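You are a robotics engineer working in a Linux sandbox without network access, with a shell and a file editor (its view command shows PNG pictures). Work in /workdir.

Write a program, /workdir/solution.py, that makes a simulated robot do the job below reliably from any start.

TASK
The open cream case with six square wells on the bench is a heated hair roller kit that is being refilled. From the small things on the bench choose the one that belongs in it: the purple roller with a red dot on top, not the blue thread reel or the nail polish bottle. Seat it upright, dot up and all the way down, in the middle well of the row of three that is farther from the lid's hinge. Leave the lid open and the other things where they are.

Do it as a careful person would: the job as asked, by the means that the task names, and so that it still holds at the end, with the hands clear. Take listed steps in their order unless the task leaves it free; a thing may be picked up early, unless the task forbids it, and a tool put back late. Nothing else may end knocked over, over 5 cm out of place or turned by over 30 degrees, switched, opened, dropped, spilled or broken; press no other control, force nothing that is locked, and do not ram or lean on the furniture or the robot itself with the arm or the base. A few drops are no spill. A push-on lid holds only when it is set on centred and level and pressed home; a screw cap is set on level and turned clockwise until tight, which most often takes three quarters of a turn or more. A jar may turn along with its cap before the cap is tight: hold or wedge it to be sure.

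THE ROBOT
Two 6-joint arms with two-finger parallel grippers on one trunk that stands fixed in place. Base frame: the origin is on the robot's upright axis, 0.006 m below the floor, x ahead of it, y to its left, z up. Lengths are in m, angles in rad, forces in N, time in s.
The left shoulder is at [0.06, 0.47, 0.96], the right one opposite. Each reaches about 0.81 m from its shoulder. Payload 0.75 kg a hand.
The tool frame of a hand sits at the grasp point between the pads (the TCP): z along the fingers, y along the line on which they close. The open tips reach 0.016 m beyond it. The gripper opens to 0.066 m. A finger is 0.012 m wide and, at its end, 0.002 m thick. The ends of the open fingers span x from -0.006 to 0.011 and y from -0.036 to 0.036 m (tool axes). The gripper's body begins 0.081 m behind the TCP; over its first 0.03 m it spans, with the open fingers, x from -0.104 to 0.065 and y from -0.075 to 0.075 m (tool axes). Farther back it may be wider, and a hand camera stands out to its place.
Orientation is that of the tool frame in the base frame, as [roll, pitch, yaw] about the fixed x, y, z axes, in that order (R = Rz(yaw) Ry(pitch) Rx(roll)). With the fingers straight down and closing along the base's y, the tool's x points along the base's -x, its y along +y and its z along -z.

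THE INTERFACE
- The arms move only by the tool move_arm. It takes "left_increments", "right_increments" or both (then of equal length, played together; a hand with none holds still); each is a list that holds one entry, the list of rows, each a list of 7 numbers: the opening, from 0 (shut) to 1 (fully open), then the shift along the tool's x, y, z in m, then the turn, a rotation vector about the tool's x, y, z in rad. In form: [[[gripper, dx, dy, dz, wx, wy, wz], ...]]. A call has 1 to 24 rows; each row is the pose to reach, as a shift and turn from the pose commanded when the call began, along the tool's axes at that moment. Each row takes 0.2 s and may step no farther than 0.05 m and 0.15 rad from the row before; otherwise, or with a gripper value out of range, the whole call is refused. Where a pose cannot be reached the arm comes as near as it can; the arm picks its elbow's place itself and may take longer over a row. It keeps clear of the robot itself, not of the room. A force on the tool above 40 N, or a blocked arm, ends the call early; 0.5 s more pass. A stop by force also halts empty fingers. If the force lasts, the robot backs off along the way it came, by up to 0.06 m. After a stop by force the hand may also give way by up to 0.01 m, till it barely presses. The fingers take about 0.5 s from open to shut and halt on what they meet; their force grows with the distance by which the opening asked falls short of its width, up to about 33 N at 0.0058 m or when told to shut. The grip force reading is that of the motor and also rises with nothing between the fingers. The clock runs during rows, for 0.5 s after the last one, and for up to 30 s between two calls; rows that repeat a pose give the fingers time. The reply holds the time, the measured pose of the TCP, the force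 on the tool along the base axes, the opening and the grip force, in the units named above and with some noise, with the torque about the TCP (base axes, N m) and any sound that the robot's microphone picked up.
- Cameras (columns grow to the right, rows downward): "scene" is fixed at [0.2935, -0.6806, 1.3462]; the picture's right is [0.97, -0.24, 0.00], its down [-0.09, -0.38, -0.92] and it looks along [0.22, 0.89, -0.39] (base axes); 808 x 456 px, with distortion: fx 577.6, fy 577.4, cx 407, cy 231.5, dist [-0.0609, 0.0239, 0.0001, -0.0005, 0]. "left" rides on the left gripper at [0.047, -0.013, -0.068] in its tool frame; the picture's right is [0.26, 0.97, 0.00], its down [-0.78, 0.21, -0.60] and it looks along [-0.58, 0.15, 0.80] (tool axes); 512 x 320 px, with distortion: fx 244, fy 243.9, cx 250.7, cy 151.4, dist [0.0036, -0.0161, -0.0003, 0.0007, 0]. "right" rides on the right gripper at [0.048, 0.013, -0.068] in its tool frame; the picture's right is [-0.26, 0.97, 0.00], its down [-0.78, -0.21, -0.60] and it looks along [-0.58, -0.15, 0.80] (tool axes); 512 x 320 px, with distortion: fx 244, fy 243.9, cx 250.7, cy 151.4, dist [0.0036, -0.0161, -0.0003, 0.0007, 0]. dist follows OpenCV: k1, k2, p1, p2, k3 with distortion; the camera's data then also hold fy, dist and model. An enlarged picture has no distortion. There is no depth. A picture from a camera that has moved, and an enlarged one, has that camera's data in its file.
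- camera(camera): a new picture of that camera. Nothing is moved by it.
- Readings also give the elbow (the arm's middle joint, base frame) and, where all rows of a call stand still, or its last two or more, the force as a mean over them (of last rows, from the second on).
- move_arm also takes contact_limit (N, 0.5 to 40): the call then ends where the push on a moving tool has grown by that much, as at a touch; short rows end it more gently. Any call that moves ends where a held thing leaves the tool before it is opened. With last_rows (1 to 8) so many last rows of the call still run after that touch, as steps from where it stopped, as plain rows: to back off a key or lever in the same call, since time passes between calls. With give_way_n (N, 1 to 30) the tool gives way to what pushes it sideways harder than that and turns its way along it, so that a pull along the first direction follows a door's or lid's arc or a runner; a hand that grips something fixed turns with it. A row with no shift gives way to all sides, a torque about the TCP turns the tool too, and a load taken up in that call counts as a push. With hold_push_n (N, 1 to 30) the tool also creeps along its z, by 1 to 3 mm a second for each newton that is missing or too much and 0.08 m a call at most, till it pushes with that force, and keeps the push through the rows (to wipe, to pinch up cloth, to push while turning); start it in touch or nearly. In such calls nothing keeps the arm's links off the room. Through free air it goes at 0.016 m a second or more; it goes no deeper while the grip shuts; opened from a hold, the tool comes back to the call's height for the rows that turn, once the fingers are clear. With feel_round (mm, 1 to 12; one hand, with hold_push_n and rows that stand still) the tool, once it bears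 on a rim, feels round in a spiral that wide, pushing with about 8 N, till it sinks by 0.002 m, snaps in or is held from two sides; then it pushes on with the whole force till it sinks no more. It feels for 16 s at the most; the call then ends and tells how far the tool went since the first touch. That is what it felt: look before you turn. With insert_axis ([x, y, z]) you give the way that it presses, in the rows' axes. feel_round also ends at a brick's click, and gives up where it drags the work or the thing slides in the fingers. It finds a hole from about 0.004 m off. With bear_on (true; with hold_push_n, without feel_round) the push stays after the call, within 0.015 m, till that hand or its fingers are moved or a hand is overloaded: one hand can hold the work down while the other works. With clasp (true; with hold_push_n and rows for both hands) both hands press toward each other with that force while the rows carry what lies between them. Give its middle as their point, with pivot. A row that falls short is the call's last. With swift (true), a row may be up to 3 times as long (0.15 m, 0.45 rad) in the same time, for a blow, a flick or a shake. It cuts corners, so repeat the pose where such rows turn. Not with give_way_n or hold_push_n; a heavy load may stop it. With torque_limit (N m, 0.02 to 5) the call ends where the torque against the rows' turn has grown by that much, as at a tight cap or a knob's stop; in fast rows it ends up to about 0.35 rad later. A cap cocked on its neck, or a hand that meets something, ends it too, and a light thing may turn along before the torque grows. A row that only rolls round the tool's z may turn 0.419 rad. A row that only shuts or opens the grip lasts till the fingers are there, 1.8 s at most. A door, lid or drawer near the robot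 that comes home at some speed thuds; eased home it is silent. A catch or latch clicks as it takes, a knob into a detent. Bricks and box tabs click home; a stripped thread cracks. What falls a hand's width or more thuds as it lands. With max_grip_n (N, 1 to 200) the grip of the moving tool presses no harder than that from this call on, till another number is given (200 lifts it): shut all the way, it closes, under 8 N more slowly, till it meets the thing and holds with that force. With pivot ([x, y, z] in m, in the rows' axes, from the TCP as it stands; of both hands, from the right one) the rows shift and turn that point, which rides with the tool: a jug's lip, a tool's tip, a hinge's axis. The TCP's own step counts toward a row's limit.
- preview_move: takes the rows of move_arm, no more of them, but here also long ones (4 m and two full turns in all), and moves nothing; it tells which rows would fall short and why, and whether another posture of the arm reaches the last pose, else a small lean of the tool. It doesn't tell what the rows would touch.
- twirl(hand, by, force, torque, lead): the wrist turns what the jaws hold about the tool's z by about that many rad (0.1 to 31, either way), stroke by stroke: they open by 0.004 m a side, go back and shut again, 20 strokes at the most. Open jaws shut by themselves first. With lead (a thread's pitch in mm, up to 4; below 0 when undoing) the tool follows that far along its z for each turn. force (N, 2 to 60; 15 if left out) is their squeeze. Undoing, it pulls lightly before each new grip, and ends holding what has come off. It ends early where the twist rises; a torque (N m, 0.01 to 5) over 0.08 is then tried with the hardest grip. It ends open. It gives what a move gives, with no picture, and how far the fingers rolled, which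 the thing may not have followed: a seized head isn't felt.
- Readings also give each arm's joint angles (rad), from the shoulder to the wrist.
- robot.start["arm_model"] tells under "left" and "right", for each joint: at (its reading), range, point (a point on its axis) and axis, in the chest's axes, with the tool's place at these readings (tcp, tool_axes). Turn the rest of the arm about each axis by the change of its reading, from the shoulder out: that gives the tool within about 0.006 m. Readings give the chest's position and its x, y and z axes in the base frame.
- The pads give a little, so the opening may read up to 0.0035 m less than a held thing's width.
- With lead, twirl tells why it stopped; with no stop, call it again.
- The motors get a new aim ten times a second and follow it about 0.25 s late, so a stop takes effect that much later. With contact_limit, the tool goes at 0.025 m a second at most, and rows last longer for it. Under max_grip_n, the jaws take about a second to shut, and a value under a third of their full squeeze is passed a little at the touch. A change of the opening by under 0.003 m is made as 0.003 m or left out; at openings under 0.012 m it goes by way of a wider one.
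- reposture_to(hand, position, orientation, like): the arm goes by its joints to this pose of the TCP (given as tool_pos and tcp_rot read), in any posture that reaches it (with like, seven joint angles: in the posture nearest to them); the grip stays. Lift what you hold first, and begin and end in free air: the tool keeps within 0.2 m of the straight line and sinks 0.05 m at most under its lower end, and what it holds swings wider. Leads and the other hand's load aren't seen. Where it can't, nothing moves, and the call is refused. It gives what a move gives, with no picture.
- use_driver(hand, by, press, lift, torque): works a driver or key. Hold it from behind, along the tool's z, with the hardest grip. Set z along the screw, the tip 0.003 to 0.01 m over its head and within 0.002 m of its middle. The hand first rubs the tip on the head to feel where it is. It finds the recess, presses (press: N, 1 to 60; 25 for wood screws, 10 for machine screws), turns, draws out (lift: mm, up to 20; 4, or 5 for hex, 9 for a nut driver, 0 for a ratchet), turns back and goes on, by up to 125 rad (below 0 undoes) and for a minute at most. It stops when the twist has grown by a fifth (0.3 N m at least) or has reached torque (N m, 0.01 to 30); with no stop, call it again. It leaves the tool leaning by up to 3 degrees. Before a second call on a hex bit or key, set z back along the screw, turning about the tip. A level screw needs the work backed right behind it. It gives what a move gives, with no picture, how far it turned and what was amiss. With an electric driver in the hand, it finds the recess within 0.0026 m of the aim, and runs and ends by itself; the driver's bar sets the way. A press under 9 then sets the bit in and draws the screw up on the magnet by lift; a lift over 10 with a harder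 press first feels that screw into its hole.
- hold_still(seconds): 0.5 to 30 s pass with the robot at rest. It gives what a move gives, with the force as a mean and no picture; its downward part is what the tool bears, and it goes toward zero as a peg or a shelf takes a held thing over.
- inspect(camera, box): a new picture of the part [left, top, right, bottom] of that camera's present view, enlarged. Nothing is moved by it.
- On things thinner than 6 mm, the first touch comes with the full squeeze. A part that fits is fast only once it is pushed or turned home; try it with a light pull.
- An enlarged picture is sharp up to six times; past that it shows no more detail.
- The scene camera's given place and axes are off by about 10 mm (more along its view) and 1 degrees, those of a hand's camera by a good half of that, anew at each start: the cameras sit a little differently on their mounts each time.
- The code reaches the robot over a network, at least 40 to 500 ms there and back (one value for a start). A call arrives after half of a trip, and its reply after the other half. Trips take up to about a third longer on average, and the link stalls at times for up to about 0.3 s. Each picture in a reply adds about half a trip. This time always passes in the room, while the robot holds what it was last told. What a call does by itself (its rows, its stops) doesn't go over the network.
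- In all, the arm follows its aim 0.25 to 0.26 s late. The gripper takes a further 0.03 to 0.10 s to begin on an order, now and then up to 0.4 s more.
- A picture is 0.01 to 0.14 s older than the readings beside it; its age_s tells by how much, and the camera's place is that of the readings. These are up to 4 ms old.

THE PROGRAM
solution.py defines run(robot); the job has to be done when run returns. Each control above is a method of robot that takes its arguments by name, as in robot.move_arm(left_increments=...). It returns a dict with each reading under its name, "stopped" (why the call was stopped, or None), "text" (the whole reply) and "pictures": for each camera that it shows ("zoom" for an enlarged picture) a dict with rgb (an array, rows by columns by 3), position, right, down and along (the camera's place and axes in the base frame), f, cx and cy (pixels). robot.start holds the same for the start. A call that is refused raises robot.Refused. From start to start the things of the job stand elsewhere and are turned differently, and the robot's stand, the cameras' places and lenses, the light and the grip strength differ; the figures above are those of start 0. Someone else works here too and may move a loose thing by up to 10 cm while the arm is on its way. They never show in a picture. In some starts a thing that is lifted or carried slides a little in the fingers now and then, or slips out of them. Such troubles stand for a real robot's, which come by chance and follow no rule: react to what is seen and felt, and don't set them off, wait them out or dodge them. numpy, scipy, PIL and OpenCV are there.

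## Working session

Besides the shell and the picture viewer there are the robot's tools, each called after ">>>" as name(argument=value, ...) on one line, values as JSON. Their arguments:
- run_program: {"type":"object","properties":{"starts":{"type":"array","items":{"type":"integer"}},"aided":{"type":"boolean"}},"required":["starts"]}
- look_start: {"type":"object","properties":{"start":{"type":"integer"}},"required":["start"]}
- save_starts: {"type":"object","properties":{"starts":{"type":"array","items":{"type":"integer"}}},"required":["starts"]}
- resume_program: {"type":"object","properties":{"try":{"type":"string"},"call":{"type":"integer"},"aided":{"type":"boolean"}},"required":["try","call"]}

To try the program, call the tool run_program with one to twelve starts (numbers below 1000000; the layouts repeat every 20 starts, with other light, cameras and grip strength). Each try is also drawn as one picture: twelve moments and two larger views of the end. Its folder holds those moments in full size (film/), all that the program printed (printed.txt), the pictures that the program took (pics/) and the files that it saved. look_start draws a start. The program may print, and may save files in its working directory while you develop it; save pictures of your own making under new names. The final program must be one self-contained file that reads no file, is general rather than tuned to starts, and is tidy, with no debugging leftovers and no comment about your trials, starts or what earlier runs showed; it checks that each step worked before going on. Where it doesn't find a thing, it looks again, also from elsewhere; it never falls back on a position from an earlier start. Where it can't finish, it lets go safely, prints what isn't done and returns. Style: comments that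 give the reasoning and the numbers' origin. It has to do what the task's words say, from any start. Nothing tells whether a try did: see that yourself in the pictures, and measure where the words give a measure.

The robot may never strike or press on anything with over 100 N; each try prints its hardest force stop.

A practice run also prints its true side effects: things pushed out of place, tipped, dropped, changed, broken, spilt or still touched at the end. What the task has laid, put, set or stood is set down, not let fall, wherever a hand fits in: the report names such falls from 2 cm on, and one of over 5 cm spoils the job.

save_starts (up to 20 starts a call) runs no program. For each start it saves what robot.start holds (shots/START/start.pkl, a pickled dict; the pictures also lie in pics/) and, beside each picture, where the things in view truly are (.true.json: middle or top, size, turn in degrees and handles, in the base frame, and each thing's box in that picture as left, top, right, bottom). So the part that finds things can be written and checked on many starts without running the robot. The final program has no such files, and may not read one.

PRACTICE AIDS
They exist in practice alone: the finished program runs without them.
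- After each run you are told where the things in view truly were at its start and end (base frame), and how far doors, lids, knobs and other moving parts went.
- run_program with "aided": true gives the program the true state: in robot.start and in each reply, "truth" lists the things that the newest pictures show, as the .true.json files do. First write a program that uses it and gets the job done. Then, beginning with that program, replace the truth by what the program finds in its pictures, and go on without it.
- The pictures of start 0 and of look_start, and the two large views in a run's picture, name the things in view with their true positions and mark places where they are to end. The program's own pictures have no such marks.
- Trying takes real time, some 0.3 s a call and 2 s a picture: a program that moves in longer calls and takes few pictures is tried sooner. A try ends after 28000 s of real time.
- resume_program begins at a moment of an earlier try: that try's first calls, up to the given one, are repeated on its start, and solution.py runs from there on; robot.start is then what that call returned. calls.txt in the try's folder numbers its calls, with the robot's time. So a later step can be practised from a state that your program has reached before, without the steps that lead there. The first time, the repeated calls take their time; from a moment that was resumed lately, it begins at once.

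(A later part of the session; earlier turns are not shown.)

```bash
cd /workdir && sed -n 1030,1300p solution.py
```

```text
        promising = [(spot, cost) for spot, cost in spots if take.cost + cost + 3 < least]
        ways.append((False, bench_grasps(arm, promising, tilt, height, leans)))
        for seats, options in ways:
            put = best_grasp(arm, layout, [grasp for grasp in options if take.cost + grasp.cost < least])
            if take.cost + put.cost < least:
                best, least = Transfer(arm, take, put, seats), take.cost + put.cost
    return best


def plan_rolling(arm, layout, roller):
    """Where the shut fingers press on a lying roller, and their stroke that rolls it toward more room.

    The roller goes half as far as the fingers, which begin as far behind its crest as they end before it.
    """
    points = roller(np.vstack(Roller.SOLIDS))
    across = 0.032 * unit(np.cross(UP, roller.z))
    stroke = max((across, -across), key=lambda way: min(layout.gaps(points + way / 2).values()))
    place = roller(Roller.MIDDLE) + ROLLER_RADIUS * UP - stroke / 4
    rots = [turn([x, y, 0.0]) @ hand_rot(arm.heading_to(place), 0.0)
            for x, y in product(np.arange(-50, 51, 10) * DEG, repeat=2)]
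    return best_grasp(arm, layout, [Grasp(Pose(place - rot @ TIP, rot), 0.0, 1 + rot[2, 2]) for rot in rots]), stroke


def carry_route(layout, points, start, end, least_lift):
    """Waypoints from above `start` to above `end` for the hand and its load (`points`).

    It is the cheapest chain of places on a grid across the straight way. Going round things
    is preferred to going over them: close to the bare bench, a load can do least harm.
    """
    sideways = unit(np.cross(UP, end.pos - start.pos))
    level = max(start.pos[2], end.pos[2]) + least_lift
    grid = np.array([detour * sideways + lift * UP
                     for detour in np.arange(-6, 7) * 0.015 for lift in np.arange(6) * 0.015])
    steps = (np.linalg.norm(grid[:, None] - grid, axis=2) / 0.025) ** 4
    stages = np.linspace(0, 1, int(start.gap(end)[0] / 0.018) + 2)
    costs, routes = np.zeros(len(grid)), [[]] * len(grid)
    for share in stages:
        straight = start.toward(end, share)
        poses = [straight.shifted(offset + (level - straight.pos[2]) * UP) for offset in grid]
        routes = [routes[before] + [pose] for before, pose in zip(np.argmin(costs + steps, axis=1), poses)]
        costs = np.min(costs + steps, axis=1) + grid[:, 2] / 0.03
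        for k, pose in enumerate(poses):
            costs[k] += overflight_cost(layout, pose(PAD), pose(PAD)) / 2
            # On the move the arm strays by up to 13 mm.
            costs[k] += (max(0.017 - layout.clearance(pose(points)), 0) / 0.002) ** 2
        if share in (0, 1):
            costs[np.any(grid[:, :2], axis=1)] = np.inf
    return routes[np.argmin(costs)]


# ---------------------------------------------------------------- the job

def level_pose(x, y, z, yaw):
    return Pose(np.array([x, y, z]), turn(yaw * UP))


@dataclass
class Sighting:
    """The case as one hand saw it."""
    arm: Arm
    joints: np.ndarray  # as read
    case: Pose          # in the tool frame

    @classmethod
    def now(cls, arm, fit):
        return cls(arm, arm.joints - arm.offsets, arm.mount.pose.inverse() @ fit.pose)

    def placed(self):
        """The case in the base frame, levelled."""
        case = self.arm.tool_at(self.joints + self.arm.offsets) @ self.case
        return level_pose(*case.pos, bearing(case.rot[:, 0]))

    def agrees_with(self, other):
        """Two sightings may differ by what a hand's misread direction, 6 degrees or more, does to each."""
        distance, angle = self.placed().gap(other.placed())
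        return distance < 0.06 and angle < 15 * DEG


def calibrate(arms, sightings):
    """Correct the arms' joint readings so that all sightings show one level case; returns its pose.

    Each term is divided by its likely size. The hands are degrees off but the fingertips only
    millimetres, which leaves the joints near the shoulder less play than those of the wrist.
    """
    def unpack(unknowns):
        return guess @ level_pose(*unknowns[:4]), dict(zip(arms, unknowns[4:].reshape(-1, 6)))

    def misfit(unknowns):
        case, offsets = unpack(unknowns)
        terms = [(offsets[arm] - arm.offsets) / DEG / [1, 1, 1.5, 3, 2, 3] for arm in arms]
        for seen in sightings:
            tool = seen.arm.tool_at(seen.joints + offsets[seen.arm])
            miss = case.inverse() @ tool @ seen.case
            terms += [miss.pos / 0.0025, rotvec_of(miss.rot) / (0.7 * DEG),
                      (tool.pos - seen.arm.tool_at(seen.joints).pos) / 0.006]
        return np.hstack(terms)

    guess = sightings[-1].placed()
    case, offsets = unpack(least_squares(misfit, np.zeros(4 + 6 * len(arms))).x)
    for arm in arms:
        arm.calibrate(offsets[arm])
    return case


def settled(roller, sense, bench):
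    """A roller as seen, with its dot's side known. On the bench it stands or lies; any other lean is misread."""
    middle, axis = roller(Roller.MIDDLE), sense * roller.z
    if abs(axis[2]) > np.cos(13 * DEG):
        axis = np.sign(axis[2]) * UP
    elif abs(axis[2]) < np.sin(20 * DEG) and middle[2] < bench + 2 * ROLLER_RADIUS:
        axis, middle[2] = unit(axis * [1, 1, 0]), bench + ROLLER_RADIUS
    return Roller.placed(middle, axis)


def is_seated(roller):
    """For a roller in the case frame. It has 7 mm of play; on a divider it would be 14 mm up or lean by 19 degrees."""
    off = roller.pos - WELL
    return np.abs(off[:2]).max() < 0.012 and abs(off[2]) < 0.006 and stands(roller)


class Job:
    """Looks, plans and moves in rounds, each starting from what the cameras show then."""

    GOOD_CASE = 0.64    # a right fit has 0.7 to 0.9 of its outline on edges, a wrong one under 0.6
    SHARP = 0.36        # vagueness of a close look from above, which is good to 10 mm

    def __init__(self, robot):
        self.robot = robot
        self.arms = [Arm(robot, side) for side in ("left", "right")]
        self.arm = self.arms[0]     # the one at work
        self.seater = None          # the one nearer to the case
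        self.layout = None
        self.last_place = {}        # where a hand last saw or left each small thing
        self.vagueness = dict.fromkeys(Layout.SHAPES, 0.8)      # see note_others
        self.sightings = []         # of the case where it stands now
        self.readied = set()        # the arms that have looked at it there
        self.setbacks = 0

    # ---- looking

    def nearest_arm(self, place):
        return min(self.arms, key=lambda arm: np.linalg.norm(place - arm.shoulder))

    def withdraw(self, arm):
        pose = easy_pose(arm, self.layout.case.pos, 0.3, self.layout.bench + 0.22)
        if arm.pose.gap(pose)[0] > 0.03:
            arm.move(pose)

    def view(self, arm, target, distance, swing=0.0):
        """Bring a hand's camera to a target, with the other arm out of the way; None if it cannot get there."""
        pose = viewing_pose(arm, self.layout, target, distance, swing)
        if pose is None:
            return None
        self.withdraw(self.arms[arm is self.arms[0]])
        self.arm = arm
        arm.asked_opening = FULL_OPENING
        arm.move(pose)
        return arm.look()

    def note_others(self, view):
        """Keep the best places of the reel and the bottle, which the hands must stay clear of."""
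        for name, (place, whole) in spot_things(view, self.layout.case).items():
            self.last_place[name] = place
            sight = place - view.pose.pos
            vagueness = sight @ sight / -sight[2]     # how far a misread direction moves the place, per rad
            if name != "roller" and whole and vagueness < max(self.vagueness[name], self.SHARP):
                self.layout.others[name], self.vagueness[name] = place, vagueness

    def first_glimpses(self):
        """Pictures to look for the case in: from where the hands are, then turning each arm across the front."""
        for arm in self.arms:
            yield arm, arm.look()
        for side, arm in product((0.0, 0.5, -0.5), self.arms):
            arm.move(easy_pose(arm, np.array([0.5, side, 0.0]), 0.33, arm.shoulder[2] + 0.125))
            yield arm, arm.look()

    def calibrate(self, view):
        """Take in the sightings so far, and what else the working hand's picture shows."""
        self.layout.case = calibrate(self.arms, self.sightings)
        view.pose = self.arm.camera
        self.note_others(view)

    def survey_case(self):
        """Find the case, and by two views of it that agree, how the seating arm is misread."""
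        for arm, view in self.first_glimpses():
            fit = search_case(view)
            if fit.share < 0.5:
                continue
            seen = Sighting.now(arm, fit)
            seater = self.nearest_arm(seen.placed().pos)
            self.sightings = [seen] if arm is seater and fit.share > self.GOOD_CASE else []
            for distance, swing in ((0.19, 0), (0.27, 20), (0.19, -20)):
                self.layout = Layout(seen.placed(), self.layout.others if self.layout else {})
                view = self.view(seater, self.layout.case.pos, distance, swing * DEG)
                if view is None:
                    continue
                fit = search_case(view)
                if fit.share < 0.5:
                    break
                if fit.share > self.GOOD_CASE:
                    seen = Sighting.now(seater, fit)
                    self.sightings = [*filter(seen.agrees_with, self.sightings), seen]
                if len(self.sightings) > 1:
                    self.seater, self.readied = seater, {seater}
                    self.calibrate(view)
                    return
        raise CaseLost("the case was not found")

    def ready(self, arm):
        """Before the second arm works, match its readings to the first one's by a look at the case."""
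        for swing in () if arm in self.readied else (0, -20):
            view = self.view(arm, self.layout.case.pos, 0.19, swing * DEG)
            fit = view and fit_case(view, view.pose.inverse() @ self.layout.case, (0.02, 5 * DEG))
            if fit and fit.share > 0.6:     # from the side, fewer edges show
                self.sightings.append(Sighting.now(arm, fit))
                self.calibrate(view)
                break
        self.readied.add(arm)
        return arm

    def places_to_look(self, name):
        """Where a small thing may be: at its last place, where the scene camera shows it, or round the case.

        The scene camera comes second because it sees the bench at a flat angle, where a degree makes 40 mm.
        """
        for hands_away in (False, True):
            if name in self.last_place:
                yield self.last_place[name]
            for arm in self.arms if hands_away else ():
                self.withdraw(arm)
            seen = spot_things(View(self.robot.camera(camera="scene")["pictures"]["scene"]), self.layout.case)
            if name in seen:
                yield seen[name][0]
        # These views overlap, and cover the bench in front of the case and on the other arm's side of it.
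        inward = -np.sign(self.layout.case.inverse()(self.seater.shoulder)[1])
        for x, y in ((-0.16, 0.18), (-0.02, 0.2), (-0.16, 0.0), (-0.1, 0.35), (0.08, 0.3), (-0.2, -0.15), (0, 0)):
            yield self.layout.case((x, inward * y, -CASE_HEIGHT))

    def locate_others(self):
        """Get a sharp look at the reel and at the bottle, in four views each at the most."""
        for name in Layout.SHAPES:
            for place in islice(self.places_to_look(name), 4 if self.vagueness[name] > self.SHARP else 0):
                view = self.view(self.ready(self.nearest_arm(place)), place + 0.03 * UP, 0.16)
                if view:
                    self.note_others(view)
                if self.vagueness[name] < self.SHARP:
                    break

    def see_roller(self, arm, place):
        """The roller's pose from a close look near a place, or None if it is not there."""
        for swing in (0, 0, 35, -35, 60):
            view = self.view(self.ready(arm), place + 0.03 * UP, 0.16, swing * DEG)
            seen = spot_things(view, self.layout.case) if view else {}
            if "roller" not in seen:
                return None
            aimed_at, place = place, seen["roller"][0]
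            fit = search_roller(view, place + 0.027 * UP)
            sense = dot_sense(view, fit.pose) if fit else 0
            if sense:
                view.hide(fit.pose, Roller.SOLIDS)
                self.note_others(view)
                if np.linalg.norm(place - aimed_at) < 0.08:
                    roller = settled(view.pose @ fit.pose, sense, self.layout.bench)
                    self.last_place["roller"] = roller(Roller.MIDDLE) - Roller.MIDDLE
                    return roller
        return None

    def locate_roller(self):
        """The roller's pose, as the hand then at work sees it."""
        for place in self.places_to_look("roller"):
            # Up to 0.7 m the seating arm can take the roller itself.
```

```bash
cd /workdir && sed -n 1300,1545p solution.py
```

```text
            # Up to 0.7 m the seating arm can take the roller itself.
            near = np.linalg.norm((place - self.seater.shoulder)[:2]) < 0.7
            roller = self.see_roller(self.seater if near else self.nearest_arm(place), place)
            if roller:
                return roller
        raise Trouble("the roller was not found")

    def seated(self):
        """Whether a picture from above shows the roller, dot up, at the bottom of its well."""
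        place = self.last_place.get("roller")
        if place is None or np.linalg.norm((place - self.layout.case(WELL))[:2]) > 0.035:
            return False
        verdict = False
        for swing in (0, 20, -20):
            view = self.view(self.seater, self.layout.case.pos, 0.19, swing * DEG)
            if view is None:
                continue
            case = view.pose.inverse() @ self.layout.case
            roller = fit_roller(view, case @ upright(WELL), (0.02, 15 * DEG), 0.018)
            sense = dot_sense(view, roller.pose)
            view.hide(roller.pose, Roller.SOLIDS)
            case = fit_case(view, case, (0.008, 2 * DEG))
            if roller.share > 0.55 and case.share > self.GOOD_CASE:
                verdict = sense >= 0 and is_seated(case.pose.inverse() @ roller.pose)
                if verdict and sense:
                    break
        return verdict

    # ---- handling

    def held_roller(self, view, hold):
        """The roller in the tool frame, looked at anew, since it may slide or swing in the fingers."""
        if not self.arm.holds():
            raise Trouble("the roller is not in the fingers")
        mount = self.arm.mount.pose
        down = -UP @ self.arm.pose.rot
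        fits = [fit_roller(view, mount @ hold.shifted(slide * down), (0.01, 3 * DEG), 0.009)
                for slide in (0.0, 0.012, 0.024, 0.036)]
        if max(fit.share for fit in fits) < 0.6:    # a right fit has 0.7 or more
            to_hang = rotvec_of(turn_onto(hold(Roller.MIDDLE) - PAD, down))
            swung = [Pose(PAD + slide * down, turn(share * to_hang)) @ hold.shifted(-PAD)
                     for share in (0.2, 0.4, 0.6, 0.8, 1.0) for slide in (0.0, 0.012)]
            fits += [fit_roller(view, mount @ pose, (0.01, 10 * DEG), 0.009) for pose in swung]
        fit = max(fits, key=Fit.merit)
        return mount.inverse() @ fit.pose if fit.share > 0.4 else hold

    def pick(self, take, roller):
        """Take the roller, correcting by pictures on the way in; returns its pose in the tool frame."""
        arm, goal = self.arm, take.pose
        arm.asked_opening = take.opening
        arm.move(backed_off(goal, CLEAR), backed_off(goal, APPROACH))
        # A large shift means that the roller was moved. If it recurs, the hand is misread in this posture.
        leeway = min(0.02 + 0.012 * self.setbacks, 0.045)
        for look in range(6):
            view = arm.look()
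            fit = fit_roller(view, view.pose.inverse() @ roller, (0.02, 3 * DEG), 0.024)
            shift = (view.pose @ fit.pose)(Roller.MIDDLE) - roller(Roller.MIDDLE)
            least_share = 0.25 if look else 0.4     # from close by, a neighbour may hide half of it
            if fit.share < least_share or fit.seen < 0.25 or np.linalg.norm(shift) > leeway:
                raise Trouble("the roller is no longer where it was")
            goal, roller = goal.shifted(shift), view.pose @ fit.pose
            distance = arm.pose.gap(goal)[0]
            if distance < 0.002 + 0.001 * look:
                arm.grip(0.0)
                return self.held_roller(arm.look(), goal.inverse() @ roller)
            room = take.opening / 2 - ROLLER_RADIUS
            if look < 2 and distance > 0.03 and abs(goal.inverse()(arm.pose.pos)[1]) > room:
                arm.move(backed_off(goal, APPROACH), step=0.012)
            else:
                arm.move(*([backed_off(goal, 0.7 * APPROACH)] if distance > 0.03 else []), goal, step=0.012)
        raise Trouble("the fingers did not get round the roller")

    def carry(self, hold, end, least_lift):
        """Carry the roller to above the tool pose `end`; returns how it is held then."""
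        arm = self.arm
        if stands(arm.pose @ hold):
            points = np.vstack([hand_points(arm.side, 2 * ROLLER_RADIUS), *map(hold, Roller.SOLIDS)])
            route = carry_route(self.layout, points, arm.pose, end, least_lift)
        else:   # a wide turn needs room, and goes by the unrolled wrist to stay within its range
            between = easy_pose(arm, end.pos, 0.52, self.layout.bench + 0.15)
            route = [backed_off(arm.pose, CLEAR), between, backed_off(end, CLEAR), end.shifted(least_lift * UP)]
        arm.move(route[0])
        lifted = self.held_roller(arm.look(), hold)
        slide = Roller.lowest(arm.pose @ hold) - Roller.lowest(arm.pose @ lifted)
        arm.move(*(pose.shifted(max(slide, 0) * UP) for pose in (route if slide > 0.005 else route[1:])))
        return self.held_roller(arm.look(), lifted)

    def release(self, opening):
        self.arm.grip(opening)
        self.arm.move(backed_off(self.arm.pose, APPROACH), backed_off(self.arm.pose, CLEAR), step=0.015)

    def touch_down(self, pose):
        """From a pose with the roller just about down, go on till it sinks no more.

        The soft arm presses with about 0.4 N for each millimetre that it falls short.
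        """
        arm = self.arm
        arm.move(pose, step=0.008)
        for _ in range(7):
            height = arm.pose.pos[2]
            arm.move(Pose(np.r_[pose.pos[:2], height - 0.005], pose.rot), step=0.008)
            if height - arm.pose.pos[2] < 0.002:
                return
        raise Trouble("the roller did not come to rest")

    def set_down(self, hold, put, surface):
        self.touch_down(put.shifted((surface - Roller.lowest(put @ hold)) * UP))
        self.last_place["roller"] = (self.arm.pose @ hold)(Roller.MIDDLE) - Roller.MIDDLE

    def seat(self, hold):
        """Steer the roller's foot to above the well, into it, and onto its floor, by roller and case in one picture."""
        def foot(slack=(0.005, 1.5 * DEG), least_share=0.5):
            """Where the foot is seen, counted from the middle of the well's floor."""
            nonlocal hold, case
            view = arm.look()
            hold = self.held_roller(view, hold)
            view.hide(arm.mount.pose @ hold, Roller.SOLIDS)
            fit = fit_case(view, view.pose.inverse() @ case, slack)
            if fit.share > least_share:     # low, because the hand's shadow dulls the edges
                case = view.pose @ fit.pose
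            return case.inverse()((arm.pose @ hold).pos) - WELL

        def pose_for(place):
            return Pose(case(WELL + place) - rot @ hold.pos, rot)

        arm, case = self.arm, self.layout.case
        foot((0.01, 3 * DEG), 0.5 if self.setbacks > 1 else 0.58)
        if case is self.layout.case:
            raise CaseLost("the well is not where it was")
        # The roller has 6.5 mm of play. If it comes down on a divider even so, it is tried a little to each side.
        for aim in np.vstack([np.zeros((2, 3)), circle(0.006, 0, 4)]):
            rot = turn_onto((arm.pose @ hold).z, case.z) @ arm.pose.rot
            for look in range(5):
                above = pose_for(aim + (WELL_DEPTH + 0.009) * UP)
                rise = above.pos[2] - arm.pose.pos[2]
                arm.move(*([arm.pose.shifted(rise * UP)] if rise > 0.005 else []), above, step=0.008)
                if np.abs(foot() - aim)[:2].max() < 0.002 + 0.0005 * look:
                    break
            arm.move(pose_for(aim + 0.004 * UP), step=0.008)
            if foot()[2] < WELL_DEPTH - 0.003:
                self.touch_down(pose_for(aim))
                if foot()[2] < 0.005:
                    self.last_place["roller"] = self.layout.case(WELL)
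                    return
        raise Trouble("the roller did not go down into the well")

    def choose_transfer(self, patience):
        """The roller's next trip (None if no hand gets round it), and its pose as seen by the hand for that trip."""
        roller = self.locate_roller()
        for may_switch in (True, False):
            spots = free_spots(self.seater, self.layout, roller)
            plans = [plan_transfer(arm, self.seater, self.layout, roller, spots)
                     for arm in (self.arms if may_switch else [self.arm])]
            plan = min(filter(None, plans), key=lambda plan: plan.cost - patience * plan.seats, default=None)
            if plan is None or plan.arm is self.arm:
                return plan, roller
            roller = self.see_roller(plan.arm, self.last_place["roller"])
            if roller is None:
                raise Trouble("the roller is no longer where it was")

    def transfer(self, plan, roller):
        """Make one trip. If it fails with the roller still in the hand, the roller goes back where it was."""
        try:
            hold = self.pick(plan.take, roller)
        except Trouble as trouble:
            blocked = isinstance(trouble, Blocked)
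            (self.layout.blocked_grasps if blocked else self.layout.failed_grasps).append(plan.take.pose)
            raise
        self.layout.failed_grasps.clear()
        taken_at = self.arm.pose
        # The roller's foot gives the bench's height best, unless it stood on something.
        surface = Roller.lowest(taken_at @ hold)
        try:
            if plan.seats:
                hold = self.carry(hold, plan.put.pose, WELL_DEPTH + 0.02)
                self.seat(hold)
            else:
                hold = self.carry(hold, plan.put.pose, 0.02)
                self.set_down(hold, plan.put.pose, min(surface, self.layout.bench + 0.003))
        except Exception:
            self.last_place["roller"] = np.r_[self.arm.pose.pos[:2], self.layout.bench]
            if self.arm.holds():
                self.set_down(self.carry(hold, taken_at, 0.02), taken_at, surface)
            raise
        self.release(plan.put.opening)

    def roll_clear(self, roller):
        """Make room for the fingers beside a roller that has fallen against something."""
        arm = self.arm
        press, stroke = plan_rolling(arm, self.layout, roller)
        if not lies(roller) or np.isinf(press.cost):
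            raise Blocked("no hand can get at the roller")
        arm.grip(0.0)
        arm.move(backed_off(press.pose, APPROACH), backed_off(press.pose, 0.02))
        self.touch_down(press.pose)
        arm.move(arm.pose.shifted(stroke - 0.005 * UP), step=0.005)
        self.release(0.0)

    def stand_back(self):
        """After trouble: free the working hand and raise it above the things on the bench."""
        arm = self.arm
        if arm.holds():
            arm.grip(0.056)
        if self.layout and arm.pose.pos[2] < self.layout.bench + 0.14:
            arm.move(backed_off(arm.pose, 0.08), step=0.015)

    def do(self):
        """Work until the roller is seen seated; returns None then, or else the last trouble."""
        trouble, trips, bumps = CaseLost("the case was not found"), 0, 0
        # The job takes one or two trips and a dropped roller up to three more; bumping on would only do harm.
        while trips + self.setbacks < 16 and bumps < 4:
            try:
                if trouble:
                    self.stand_back()
                if isinstance(trouble, CaseLost) or self.seater is None:
                    self.survey_case()
                    self.locate_others()
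                trouble = None
                if self.seated():
                    self.withdraw(self.seater)
                    return None
                plan, roller = self.choose_transfer(4 * trips)
                if plan:
                    self.transfer(plan, roller)
                else:
                    self.roll_clear(roller)
                trips += 1
            except (Trouble, self.robot.Refused, ValueError) as error:      # the last from a fit that ran away
                print(f"Starting over: {error}.")
                trouble = error
                self.setbacks += 1
                bumps += isinstance(error, Blocked)
        return trouble or "the roller did not end in its well"


def run(robot):
    job = Job(robot)
    trouble = job.do()
    if trouble:
        with suppress(Trouble, robot.Refused):
            job.stand_back()
        print(f"Not done: the roller is not seated in its well ({trouble}).")
    else:
        print("The roller is seated in the front middle well.")
```

>>> run_program(starts=[200,201,202,203,204,205,206,207,208,209])

```text
start 200: the program ran to its end; ended at 108 s after 59 calls; force stops 0; side effects: none; picture: runs/026_start200/film.png
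truly, at the start (base frame, m): hair roller middle [0.549, -0.137, 0.888], turned -27.0 degrees; roller set front middle well top [0.598, 0.078, 0.9], turned -94.0 degrees; thread reel middle [0.462, -0.023, 0.876], turned 176.0 degrees; lid middle [0.455, -0.133, 0.906], turned 176.0 degrees; roller set switch middle [0.553, 0.021, 0.881], turned to -0.0 degrees (shut 0.0, open 16.0); nail polish bottle middle [0.455, -0.133, 0.873], turned 176.0 degrees; heated roller set middle [0.629, 0.076, 0.885], turned -94.0 degrees
truly, at the end (base frame, m): hair roller middle [0.595, 0.079, 0.932], turned 2.0 degrees; roller set front middle well top [0.598, 0.078, 0.9], turned -94.0 degrees; lid middle [0.455, -0.133, 0.906], turned 176.0 degrees; nail polish bottle middle [0.455, -0.133, 0.873], turned 176.0 degrees; thread reel middle [0.462, -0.023, 0.876], turned 176.0 degrees; shoe duster middle [0.573, -0.277, 0.859], its own corners [[0.707, -0.212, 0.86], [0.45, -0.203, 0.859], [0.441, -0.335, 0.859], [0.698, -0.343, 0.861]], 100% lying open; polishing brush middle [0.663, 0.29, 0.981], turned to 0.0 degrees (shut 0.0, open 360.0); shoe polisher middle [0.667, 0.36, 0.972], turned -94.0 degrees; roller set switch middle [0.553, 0.021, 0.881], turned to -0.0 degrees (shut 0.0, open 16.0); heated roller set middle [0.629, 0.076, 0.885], turned -94.0 degrees
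truly, parts that move: roller set switch turns from 0 (shut) to 16 (open) degrees: -0 at the start, -0 to -0 on the way, -0 at the end; polishing brush turns from 0 (shut) to 360 (open) degrees: 0 at the start, 0 to 0 on the way, 0 at the end; heated roller set lid turns from 0 (shut) to 100 (open) degrees: 88.6 at the start, 88.6 to 88.6 on the way, 88.6 at the end; shoe polisher switch turns from 0 (shut) to 16 (open) degrees: -0 at the start, -0 to -0 on the way, -0 at the end; locker three door turns from 0 (shut) to 88 (open) degrees: 0 at the start, 0 to 0 on the way, 0 at the end; locker four door turns from 0 (shut) to 88 (open) degrees: 0 at the start, 0 to 0 on the way, 0 at the end; locker two door turns from 0 (shut) to 88 (open) degrees: 0 at the start, 0 to 0 on the way, 0 at the end
Starting over: the roller is no longer where it was.
The roller is seated in the front middle well.

start 201: the program ran to its end; ended at 118 s after 68 calls; force stops 0; side effects: none; picture: runs/026_start201/film.png
truly, at the start (base frame, m): hair roller middle [0.458, -0.091, 0.886], turned 73.0 degrees; roller set front middle well top [0.527, 0.12, 0.898], turned -89.0 degrees; lid middle [0.403, -0.104, 0.905], turned -178.0 degrees; nail polish bottle middle [0.403, -0.104, 0.871], turned -178.0 degrees; thread reel middle [0.4, 0.006, 0.874], turned -178.0 degrees; roller set switch middle [0.486, 0.059, 0.88], turned to -0.0 degrees (shut 0.0, open 16.0); heated roller set middle [0.557, 0.12, 0.883], turned -89.0 degrees; shoe duster middle [0.534, -0.237, 0.857], its own corners [[0.661, -0.159, 0.859], [0.405, -0.174, 0.857], [0.408, -0.306, 0.858], [0.664, -0.291, 0.859]], 100% lying open; polishing brush middle [0.572, 0.336, 0.979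], turned to 0.0 degrees (shut 0.0, open 360.0); heated roller set lid middle [0.68, 0.124, 0.984], turned to 92.7 degrees (shut 0.0, open 100.0)
truly, at the end (base frame, m): hair roller middle [0.527, 0.117, 0.93], turned 117.0 degrees; roller set front middle well top [0.527, 0.12, 0.898], turned -89.0 degrees; lid middle [0.403, -0.104, 0.905], turned -178.0 degrees; shoe polisher switch middle [0.491, 0.459, 0.954], turned to -0.0 degrees (shut 0.0, open 16.0); nail polish bottle middle [0.403, -0.104, 0.871], turned -178.0 degrees; polishing brush middle [0.572, 0.336, 0.979], turned to 0.0 degrees (shut 0.0, open 360.0); shoe polisher middle [0.57, 0.406, 0.971], turned -88.0 degrees; thread reel middle [0.4, 0.006, 0.874], turned -178.0 degrees; shoe duster middle [0.534, -0.237, 0.857], its own corners [[0.661, -0.159, 0.859], [0.405, -0.174, 0.857], [0.408, -0.306, 0.858], [0.664, -0.291, 0.859]], 100% lying open; roller set switch middle [0.486, 0.059, 0.88], turned to -0.0 degrees (shut 0.0, open 16.0); heated roller set middle [0.557, 0.12, 0.883], turned -89.0 degrees; heated roller set lid middle [0.68, 0.124, 0.984], turned to 92.7 degrees (shut 0.0, open 100.0)
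truly, parts that move: roller set switch turns from 0 (shut) to 16 (open) degrees: -0 at the start, -0 to -0 on the way, -0 at the end; polishing brush turns from 0 (shut) to 360 (open) degrees: 0 at the start, 0 to 0 on the way, 0 at the end; heated roller set lid turns from 0 (shut) to 100 (open) degrees: 92.7 at the start, 92.7 to 92.7 on the way, 92.7 at the end; locker three door turns from 0 (shut) to 88 (open) degrees: 0 at the start, 0 to 0 on the way, 0 at the end; shoe polisher switch turns from 0 (shut) to 16 (open) degrees: -0 at the start, -0 to -0 on the way, -0 at the end
Starting over: the roller is no longer where it was.
The roller is seated in the front middle well.

start 202: the program ran to its end; ended at 119 s after 81 calls; force stops 0; side effects: none; picture: runs/026_start202/film.png
truly, at the start (base frame, m): hair roller middle [0.615, -0.139, 0.873], turned 8.0 degrees; roller set front middle well top [0.505, 0.104, 0.885], turned -91.0 degrees; lid middle [0.37, -0.113, 0.891], turned 179.0 degrees; nail polish bottle middle [0.37, -0.113, 0.858], turned 179.0 degrees; thread reel middle [0.373, -0.003, 0.861], turned 179.0 degrees; roller set switch middle [0.461, 0.045, 0.867], turned to -0.0 degrees (shut 0.0, open 16.0); shoe duster middle [0.495, -0.252, 0.844], its own corners [[0.625, -0.181, 0.846], [0.368, -0.183, 0.844], [0.365, -0.315, 0.844], [0.622, -0.313, 0.846]], 100% lying open; heated roller set middle [0.535, 0.104, 0.87], turned -91.0 degrees; polishing brush middle [0.56, 0.318, 0.966], turned to 0.0 degrees (shut 0.0, open 360.0); heated roller set lid middle [0.654, 0.101, 0.974], turned to 89.5 degrees (shut 0.0, open 100.0); locker four door middle [0.547, -0.173, 1.424], turned to 0.0 degrees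 (shut 0.0, open 88.0)
truly, at the end (base frame, m): hair roller middle [0.503, 0.105, 0.917], turned 31.0 degrees; roller set front middle well top [0.505, 0.104, 0.885], turned -91.0 degrees; lid middle [0.37, -0.113, 0.891], turned 179.0 degrees; nail polish bottle middle [0.37, -0.113, 0.858], turned 179.0 degrees; shoe polisher switch middle [0.486, 0.445, 0.941], turned to -0.0 degrees (shut 0.0, open 16.0); polishing brush middle [0.56, 0.318, 0.966], turned to 0.0 degrees (shut 0.0, open 360.0); shoe duster middle [0.495, -0.252, 0.844], its own corners [[0.625, -0.181, 0.846], [0.368, -0.183, 0.844], [0.365, -0.315, 0.844], [0.622, -0.313, 0.846]], 100% lying open; thread reel middle [0.373, -0.003, 0.861], turned 179.0 degrees; shoe polisher middle [0.562, 0.388, 0.957], turned -91.0 degrees; roller set switch middle [0.461, 0.045, 0.867], turned to -0.0 degrees (shut 0.0, open 16.0); heated roller set middle [0.535, 0.104, 0.87], turned -91.0 degrees; heated roller set lid middle [0.654, 0.101, 0.974], turned to 89.5 degrees (shut 0.0, open 100.0)
truly, parts that move: roller set switch turns from 0 (shut) to 16 (open) degrees: -0 at the start, -0 to -0 on the way, -0 at the end; polishing brush turns from 0 (shut) to 360 (open) degrees: 0 at the start, 0 to 0 on the way, 0 at the end; heated roller set lid turns from 0 (shut) to 100 (open) degrees: 89.5 at the start, 89.5 to 89.5 on the way, 89.5 at the end; locker four door turns from 0 (shut) to 88 (open) degrees: 0 at the start, 0 to 0 on the way, 0 at the end; shoe polisher switch turns from 0 (shut) to 16 (open) degrees: -0 at the start, -0 to -0 on the way, -0 at the end
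Starting over: the roller slipped out of the fingers.
Starting over: the roller is no longer where it was.
The roller is seated in the front middle well.

start 203: the program ran to its end; ended at 85 s after 52 calls; force stops 0; side effects: none; picture: runs/026_start203/film.png
truly, at the start (base frame, m): hair roller middle [0.518, 0.008, 0.889], turned -43.0 degrees; roller set front middle well top [0.572, 0.156, 0.901], turned -84.0 degrees; lid middle [0.466, -0.076, 0.908], turned -174.0 degrees; nail polish bottle middle [0.466, -0.076, 0.874], turned -174.0 degrees; thread reel middle [0.455, 0.033, 0.877], turned -174.0 degrees; polishing brush middle [0.601, 0.375, 0.982], turned to 0.0 degrees (shut 0.0, open 360.0); heated roller set middle [0.603, 0.159, 0.886], turned -84.0 degrees; shoe polisher middle [0.594, 0.445, 0.974], turned -84.0 degrees; heated roller set lid middle [0.727, 0.172, 0.986], turned to 94.2 degrees (shut 0.0, open 100.0); shoe duster middle [0.607, -0.199, 0.86], its own corners [[0.727, -0.112, 0.862], [0.473, -0.146, 0.86], [0.486, -0.278, 0.861], [0.741, -0.243, 0.862]], 100% lying open
truly, at the end (base frame, m): hair roller middle [0.574, 0.154, 0.933], turned -19.0 degrees; roller set front middle well top [0.572, 0.156, 0.901], turned -84.0 degrees; polishing brush middle [0.601, 0.375, 0.982], turned to 0.0 degrees (shut 0.0, open 360.0); lid middle [0.466, -0.076, 0.908], turned -174.0 degrees; nail polish bottle middle [0.466, -0.076, 0.874], turned -174.0 degrees; shoe polisher middle [0.594, 0.445, 0.974], turned -84.0 degrees; roller set switch middle [0.537, 0.092, 0.883], turned to -0.0 degrees (shut 0.0, open 16.0); thread reel middle [0.455, 0.033, 0.877], turned -174.0 degrees; heated roller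 set middle [0.603, 0.159, 0.886], turned -84.0 degrees; shoe duster middle [0.607, -0.199, 0.86], its own corners [[0.727, -0.112, 0.862], [0.473, -0.146, 0.86], [0.486, -0.278, 0.861], [0.741, -0.243, 0.862]], 100% lying open; heated roller set lid middle [0.727, 0.172, 0.986], turned to 94.3 degrees (shut 0.0, open 100.0); valet bench left top drawer middle [0.494, 0.532, 0.714], slid to 0.0 (shut 0.0, open 0.32)
truly, parts that move: polishing brush turns from 0 (shut) to 360 (open) degrees: 0 at the start, 0 to 0 on the way, 0 at the end; heated roller set lid turns from 0 (shut) to 100 (open) degrees: 94.2 at the start, 94.2 to 94.3 on the way, 94.3 at the end; roller set switch turns from 0 (shut) to 16 (open) degrees: -0 at the start, -0 to -0 on the way, -0 at the end; valet bench left top drawer slides from 0 (shut) to 320 (open) mm: 0 at the start, 0 to 0 on the way, 0 at the end
Starting over: the roller is no longer where it was.
The roller is seated in the front middle well.

start 204: the program ran to its end; ended at 95 s after 55 calls; force stops 0; side effects: none; picture: runs/026_start204/film.png
truly, at the start (base frame, m): hair roller middle [0.595, -0.127, 0.884], turned -43.0 degrees; roller set front middle well top [0.572, 0.095, 0.896], turned -90.0 degrees; thread reel middle [0.442, -0.015, 0.872], turned -180.0 degrees; roller set switch middle [0.53, 0.035, 0.878], turned to -0.0 degrees (shut 0.0, open 16.0); lid middle [0.443, -0.125, 0.903], turned -180.0 degrees; nail polish bottle middle [0.443, -0.125, 0.869], turned -180.0 degrees; heated roller set middle [0.602, 0.095, 0.881], turned -90.0 degrees; polishing brush middle [0.622, 0.31, 0.977], turned to 0.0 degrees (shut 0.0, open 360.0)
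truly, at the end (base frame, m): hair roller middle [0.569, 0.092, 0.928], turned 15.0 degrees; roller set front middle well top [0.572, 0.095, 0.896], turned -90.0 degrees; lid middle [0.443, -0.125, 0.903], turned -180.0 degrees; nail polish bottle middle [0.443, -0.125, 0.869], turned -180.0 degrees; polishing brush middle [0.622, 0.31, 0.977], turned to 0.0 degrees (shut 0.0, open 360.0); thread reel middle [0.442, -0.015, 0.872], turned -180.0 degrees; shoe polisher middle [0.621, 0.38, 0.969], turned -90.0 degrees; shoe duster middle [0.57, -0.262, 0.855], its own corners [[0.699, -0.187, 0.857], [0.442, -0.196, 0.855], [0.443, -0.328, 0.856], [0.699, -0.319, 0.857]], 100% lying open; roller set switch middle [0.53, 0.035, 0.878], turned to -0.0 degrees (shut 0.0, open 16.0); heated roller set middle [0.602, 0.095, 0.881], turned -90.0 degrees
truly, parts that move: roller set switch turns from 0 (shut) to 16 (open) degrees: -0 at the start, -0 to -0 on the way, -0 at the end; polishing brush turns from 0 (shut) to 360 (open) degrees: 0 at the start, 0 to 0 on the way, 0 at the end; heated roller set lid turns from 0 (shut) to 100 (open) degrees: 91.4 at the start, 91.4 to 91.4 on the way, 91.4 at the end; locker three door turns from 0 (shut) to 88 (open) degrees: 0 at the start, 0 to 0 on the way, 0 at the end; shoe polisher switch turns from 0 (shut) to 16 (open) degrees: -0 at the start, -0 to -0 on the way, -0 at the end
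The roller is seated in the front middle well.

start 205: the program ran to its end; ended at 90 s after 57 calls; force stops 0; side effects: none; picture: runs/026_start205/film.png
truly, at the start (base frame, m): hair roller middle [0.639, -0.029, 0.883], turned 26.0 degrees; roller set front middle well top [0.548, 0.131, 0.895], turned -84.0 degrees; lid middle [0.443, -0.101, 0.901], turned -174.0 degrees; nail polish bottle middle [0.443, -0.101, 0.868], turned -174.0 degrees; thread reel middle [0.431, 0.008, 0.871], turned -174.0 degrees; roller set switch middle [0.513, 0.067, 0.877], turned to -0.0 degrees (shut 0.0, open 16.0); heated roller set middle [0.579, 0.134, 0.88], turned -84.0 degrees; polishing brush middle [0.576, 0.35, 0.976], turned to 0.0 degrees (shut 0.0, open 360.0); shoe duster middle [0.584, -0.224, 0.854], its own corners [[0.704, -0.136, 0.856], [0.45, -0.171, 0.854], [0.464, -0.303, 0.854], [0.718, -0.267, 0.856]], 100% lying open; heated roller set lid middle [0.707, 0.148, 0.976], turned to 98.0 degrees (shut 0.0, open 100.0); shoe polisher middle [0.569, 0.42, 0.968], turned -84.0 degrees
truly, at the end (base frame, m): hair roller middle [0.55, 0.13, 0.927], turned 13.0 degrees; roller set front middle well top [0.548, 0.131, 0.895], turned -84.0 degrees; shoe polisher switch middle [0.486, 0.466, 0.951], turned to -0.0 degrees (shut 0.0, open 16.0); polishing brush middle [0.576, 0.35, 0.976], turned to 0.0 degrees (shut 0.0, open 360.0); lid middle [0.443, -0.101, 0.901], turned -174.0 degrees; nail polish bottle middle [0.443, -0.101, 0.868], turned -174.0 degrees; shoe polisher middle [0.569, 0.42, 0.968], turned -84.0 degrees; thread reel middle [0.431, 0.008, 0.871], turned -174.0 degrees; roller set switch middle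 [0.513, 0.067, 0.877], turned to -0.0 degrees (shut 0.0, open 16.0); heated roller set middle [0.579, 0.134, 0.88], turned -84.0 degrees; shoe duster middle [0.584, -0.224, 0.854], its own corners [[0.704, -0.136, 0.856], [0.45, -0.171, 0.854], [0.464, -0.303, 0.854], [0.718, -0.267, 0.856]], 100% lying open; heated roller set lid middle [0.708, 0.148, 0.976], turned to 98.1 degrees (shut 0.0, open 100.0); valet bench left top drawer middle [0.469, 0.506, 0.708], slid to 0.0 (shut 0.0, open 0.32)
truly, parts that move: roller set switch turns from 0 (shut) to 16 (open) degrees: -0 at the start, -0 to -0 on the way, -0 at the end; polishing brush turns from 0 (shut) to 360 (open) degrees: 0 at the start, 0 to 0 on the way, 0 at the end; heated roller set lid turns from 0 (shut) to 100 (open) degrees: 98 at the start, 98 to 98.1 on the way, 98.1 at the end; valet bench left top drawer slides from 0 (shut) to 320 (open) mm: 0 at the start, 0 to 0 on the way, 0 at the end; locker two door turns from 0 (shut) to 88 (open) degrees: 0 at the start, 0 to 0 on the way, 0 at the end; shoe polisher switch turns from 0 (shut) to 16 (open) degrees: -0 at the start, -0 to -0 on the way, -0 at the end
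The roller is seated in the front middle well.

start 206: the program ran to its end; ended at 74 s after 49 calls; force stops 0; side effects: none; picture: runs/026_start206/film.png
truly, at the start (base frame, m): hair roller middle [0.449, 0.021, 0.882], turned 90.0 degrees; roller set front middle well top [0.558, 0.202, 0.894], turned -85.0 degrees; lid middle [0.45, -0.029, 0.901], turned -175.0 degrees; nail polish bottle middle [0.45, -0.029, 0.867], turned -175.0 degrees; thread reel middle [0.44, 0.08, 0.87], turned -175.0 degrees; roller set switch middle [0.522, 0.138, 0.876], turned to -0.0 degrees (shut 0.0, open 16.0); polishing brush middle [0.588, 0.421, 0.975], turned to 0.0 degrees (shut 0.0, open 360.0); heated roller set middle [0.589, 0.205, 0.879], turned -85.0 degrees; shoe polisher switch middle [0.499, 0.538, 0.95], turned to -0.0 degrees (shut 0.0, open 16.0); shoe duster middle [0.59, -0.153, 0.853], its own corners [[0.712, -0.067, 0.855], [0.457, -0.099, 0.853], [0.469, -0.231, 0.854], [0.724, -0.198, 0.855]], 100% lying open; heated roller set lid middle [0.706, 0.216, 0.983], turned to 89.0 degrees (shut 0.0, open 100.0); shoe polisher middle [0.581, 0.491, 0.967], turned -85.0 degrees; locker three door middle [0.608, 0.191, 1.434], turned to 0.0 degrees (shut 0.0, open 88.0)
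truly, at the end (base frame, m): hair roller middle [0.559, 0.201, 0.926], turned 121.0 degrees; roller set front middle well top [0.558, 0.202, 0.894], turned -85.0 degrees; shoe polisher switch middle [0.499, 0.538, 0.95], turned to -0.0 degrees (shut 0.0, open 16.0); polishing brush middle [0.588, 0.421, 0.975], turned to 0.0 degrees (shut 0.0, open 360.0); roller set switch middle [0.522, 0.138, 0.876], turned to -0.0 degrees (shut 0.0, open 16.0); lid middle [0.45, -0.029, 0.901], turned -175.0 degrees; thread reel middle [0.44, 0.08, 0.87], turned -175.0 degrees; shoe polisher middle [0.581, 0.491, 0.967], turned -85.0 degrees; heated roller set middle [0.589, 0.205, 0.879], turned -85.0 degrees; nail polish bottle middle [0.45, -0.029, 0.867], turned -175.0 degrees; heated roller set lid middle [0.706, 0.216, 0.983], turned to 89.0 degrees (shut 0.0, open 100.0); shoe duster middle [0.59, -0.153, 0.853], its own corners [[0.712, -0.067, 0.855], [0.457, -0.099, 0.853], [0.469, -0.231, 0.854], [0.724, -0.198, 0.855]], 100% lying open
truly, parts that move: roller set switch turns from 0 (shut) to 16 (open) degrees: -0 at the start, -0 to -0 on the way, -0 at the end; polishing brush turns from 0 (shut) to 360 (open) degrees: 0 at the start, 0 to 0 on the way, 0 at the end; shoe polisher switch turns from 0 (shut) to 16 (open) degrees: -0 at the start, -0 to -0 on the way, -0 at the end; heated roller set lid turns from 0 (shut) to 100 (open) degrees: 89 at the start, 89 to 89 on the way, 89 at the end; locker three door turns from 0 (shut) to 88 (open) degrees: 0 at the start, 0 to 0 on the way, 0 at the end; valet bench left top drawer slides from 0 (shut) to 320 (open) mm: 0 at the start, 0 to 0 on the way, 0 at the end
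The roller is seated in the front middle well.

start 207: the program ran to its end; ended at 77 s after 42 calls; force stops 0; side effects: none; picture: runs/026_start207/film.png
truly, at the start (base frame, m): hair roller middle [0.476, -0.051, 0.874], turned -110.0 degrees; roller set front middle well top [0.526, 0.119, 0.886], turned -91.0 degrees; lid middle [0.394, -0.1, 0.893], turned 179.0 degrees; nail polish bottle middle [0.394, -0.1, 0.859], turned 179.0 degrees; thread reel middle [0.395, 0.01, 0.862], turned 179.0 degrees; roller set switch middle [0.483, 0.059, 0.868], turned to -0.0 degrees (shut 0.0, open 16.0); shoe duster middle [0.52, -0.238, 0.845], its own corners [[0.65, -0.165, 0.847], [0.393, -0.17, 0.845], [0.392, -0.303, 0.846], [0.649, -0.297, 0.847]], 100% lying open; heated roller set middle [0.556, 0.118, 0.871], turned -91.0 degrees; polishing brush middle [0.578, 0.333, 0.967], turned to 0.0 degrees (shut 0.0, open 360.0); locker three door middle [0.574, 0.102, 1.426], turned to 0.0 degrees (shut 0.0, open 88.0); shoe polisher switch middle [0.502, 0.459, 0.942], turned to -0.0 degrees (shut 0.0, open 16.0)
truly, at the end (base frame, m): hair roller middle [0.525, 0.117, 0.918], turned -86.0 degrees; roller set front middle well top [0.526, 0.119, 0.886], turned -91.0 degrees; lid middle [0.394, -0.1, 0.893], turned 179.0 degrees; shoe polisher switch middle [0.502, 0.459, 0.942], turned to -0.0 degrees (shut 0.0, open 16.0); nail polish bottle middle [0.394, -0.1, 0.859], turned 179.0 degrees; polishing brush middle [0.578, 0.333, 0.967], turned to 0.0 degrees (shut 0.0, open 360.0); shoe polisher middle [0.579, 0.403, 0.959], turned -91.0 degrees; shoe duster middle [0.52, -0.238, 0.845], its own corners [[0.65, -0.165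, 0.847], [0.393, -0.17, 0.845], [0.392, -0.303, 0.846], [0.649, -0.297, 0.847]], 100% lying open; thread reel middle [0.395, 0.01, 0.862], turned 179.0 degrees; roller set switch middle [0.483, 0.059, 0.868], turned to -0.0 degrees (shut 0.0, open 16.0); heated roller set middle [0.556, 0.118, 0.871], turned -91.0 degrees; heated roller set lid middle [0.68, 0.117, 0.972], turned to 93.5 degrees (shut 0.0, open 100.0)
truly, parts that move: roller set switch turns from 0 (shut) to 16 (open) degrees: -0 at the start, -0 to -0 on the way, -0 at the end; polishing brush turns from 0 (shut) to 360 (open) degrees: 0 at the start, 0 to 0 on the way, 0 at the end; locker three door turns from 0 (shut) to 88 (open) degrees: 0 at the start, 0 to 0 on the way, 0 at the end; shoe polisher switch turns from 0 (shut) to 16 (open) degrees: -0 at the start, -0 to -0 on the way, -0 at the end; heated roller set lid turns from 0 (shut) to 100 (open) degrees: 93.4 at the start, 93.4 to 93.5 on the way, 93.5 at the end; locker two door turns from 0 (shut) to 88 (open) degrees: 0 at the start, 0 to 0 on the way, 0 at the end
The roller is seated in the front middle well.

start 208: the program ran to its end; ended at 92 s after 57 calls; force stops 0; side effects: none; picture: runs/026_start208/film.png
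truly, at the start (base frame, m): hair roller middle [0.59, -0.112, 0.875], turned 164.0 degrees; roller set front middle well top [0.542, 0.125, 0.887], turned -85.0 degrees; thread reel middle [0.422, 0.004, 0.863], turned -175.0 degrees; roller set switch middle [0.505, 0.061, 0.869], turned to -0.0 degrees (shut 0.0, open 16.0); lid middle [0.432, -0.106, 0.893], turned -175.0 degrees; nail polish bottle middle [0.432, -0.106, 0.86], turned -175.0 degrees; heated roller set middle [0.572, 0.127, 0.872], turned -85.0 degrees; polishing brush middle [0.573, 0.343, 0.968], turned to 0.0 degrees (shut 0.0, open 360.0); shoe polisher switch middle [0.485, 0.461, 0.943], turned to -0.0 degrees (shut 0.0, open 16.0)
truly, at the end (base frame, m): hair roller middle [0.542, 0.123, 0.919], turned 174.0 degrees; roller set front middle well top [0.542, 0.125, 0.887], turned -85.0 degrees; shoe polisher switch middle [0.485, 0.461, 0.943], turned to -0.0 degrees (shut 0.0, open 16.0); lid middle [0.432, -0.106, 0.893], turned -175.0 degrees; polishing brush middle [0.573, 0.343, 0.968], turned to 0.0 degrees (shut 0.0, open 360.0); nail polish bottle middle [0.432, -0.106, 0.86], turned -175.0 degrees; shoe polisher middle [0.567, 0.413, 0.96], turned -85.0 degrees; thread reel middle [0.422, 0.004, 0.863], turned -175.0 degrees; roller set switch middle [0.505, 0.061, 0.869], turned to -0.0 degrees (shut 0.0, open 16.0); heated roller set middle [0.572, 0.127, 0.872], turned -85.0 degrees; shoe duster middle [0.57, -0.231, 0.846], its own corners [[0.693, -0.146, 0.848], [0.437, -0.176, 0.846], [0.448, -0.308, 0.846], [0.704, -0.277, 0.848]], 100% lying open; heated roller set lid middle [0.703, 0.139, 0.966], turned to 100.0 degrees (shut 0.0, open 100.0)
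truly, parts that move: roller set switch turns from 0 (shut) to 16 (open) degrees: -0 at the start, -0 to -0 on the way, -0 at the end; polishing brush turns from 0 (shut) to 360 (open) degrees: 0 at the start, 0 to 0 on the way, 0 at the end; shoe polisher switch turns from 0 (shut) to 16 (open) degrees: -0 at the start, -0 to -0 on the way, -0 at the end; heated roller set lid turns from 0 (shut) to 100 (open) degrees: 100 at the start, 100 to 100 on the way, 100 at the end; locker three door turns from 0 (shut) to 88 (open) degrees: 0 at the start, 0 to 0 on the way, 0 at the end; locker two door turns from 0 (shut) to 88 (open) degrees: 0 at the start, 0 to 0 on the way, 0 at the end
The roller is seated in the front middle well.

start 209: the program ran to its end; ended at 130 s after 69 calls; force stops 0; side effects: none; picture: runs/026_start209/film.png
truly, at the start (base frame, m): hair roller middle [0.545, -0.046, 0.887], turned -159.0 degrees; roller set front middle well top [0.543, 0.116, 0.899], turned -90.0 degrees; thread reel middle [0.414, 0.006, 0.875], turned 180.0 degrees; roller set switch middle [0.501, 0.056, 0.881], turned to -0.0 degrees (shut 0.0, open 16.0); lid middle [0.414, -0.104, 0.905], turned 180.0 degrees; nail polish bottle middle [0.414, -0.104, 0.872], turned 180.0 degrees; heated roller set middle [0.574, 0.116, 0.884], turned -90.0 degrees; polishing brush middle [0.594, 0.331, 0.98], turned to 0.0 degrees (shut 0.0, open 360.0)
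truly, at the end (base frame, m): hair roller middle [0.543, 0.116, 0.931], turned 10.0 degrees; roller set front middle well top [0.543, 0.116, 0.899], turned -90.0 degrees; lid middle [0.414, -0.104, 0.905], turned 180.0 degrees; shoe polisher switch middle [0.517, 0.456, 0.955], turned to -0.0 degrees (shut 0.0, open 16.0); nail polish bottle middle [0.414, -0.104, 0.872], turned 180.0 degrees; polishing brush middle [0.594, 0.331, 0.98], turned to 0.0 degrees (shut 0.0, open 360.0); thread reel middle [0.38, -0.03, 0.875], turned 177.0 degrees; shoe polisher middle [0.594, 0.401, 0.971], turned -90.0 degrees; shoe duster middle [0.541, -0.241, 0.858], its own corners [[0.67, -0.167, 0.86], [0.413, -0.175, 0.858], [0.413, -0.307, 0.858], [0.67, -0.299, 0.86]], 100% lying open; roller set switch middle [0.501, 0.056, 0.881], turned to 0.1 degrees (shut 0.0, open 16.0); heated roller set middle [0.574, 0.116, 0.884], turned -90.0 degrees; heated roller set lid middle [0.703, 0.116, 0.98], turned to 97.7 degrees (shut 0.0, open 100.0)
truly, parts that move: roller set switch turns from 0 (shut) to 16 (open) degrees: -0 at the start, -0 to 0.1 on the way, 0.1 at the end; polishing brush turns from 0 (shut) to 360 (open) degrees: 0 at the start, 0 to 0 on the way, 0 at the end; heated roller set lid turns from 0 (shut) to 100 (open) degrees: 97.6 at the start, 97.6 to 97.7 on the way, 97.7 at the end; locker three door turns from 0 (shut) to 88 (open) degrees: 0 at the start, 0 to 0 on the way, 0 at the end; locker two door turns from 0 (shut) to 88 (open) degrees: 0 at the start, 0 to 0 on the way, 0 at the end; valet bench right door turns from 0 (shut) to 100 (open) degrees: 0 at the start, 0 to 0 on the way, 0 at the end; shoe polisher switch turns from 0 (shut) to 16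 (open) degrees: -0 at the start, -0 to -0 on the way, -0 at the end
Starting over: the roller slipped out of the fingers.
The roller is seated in the front middle well.
```

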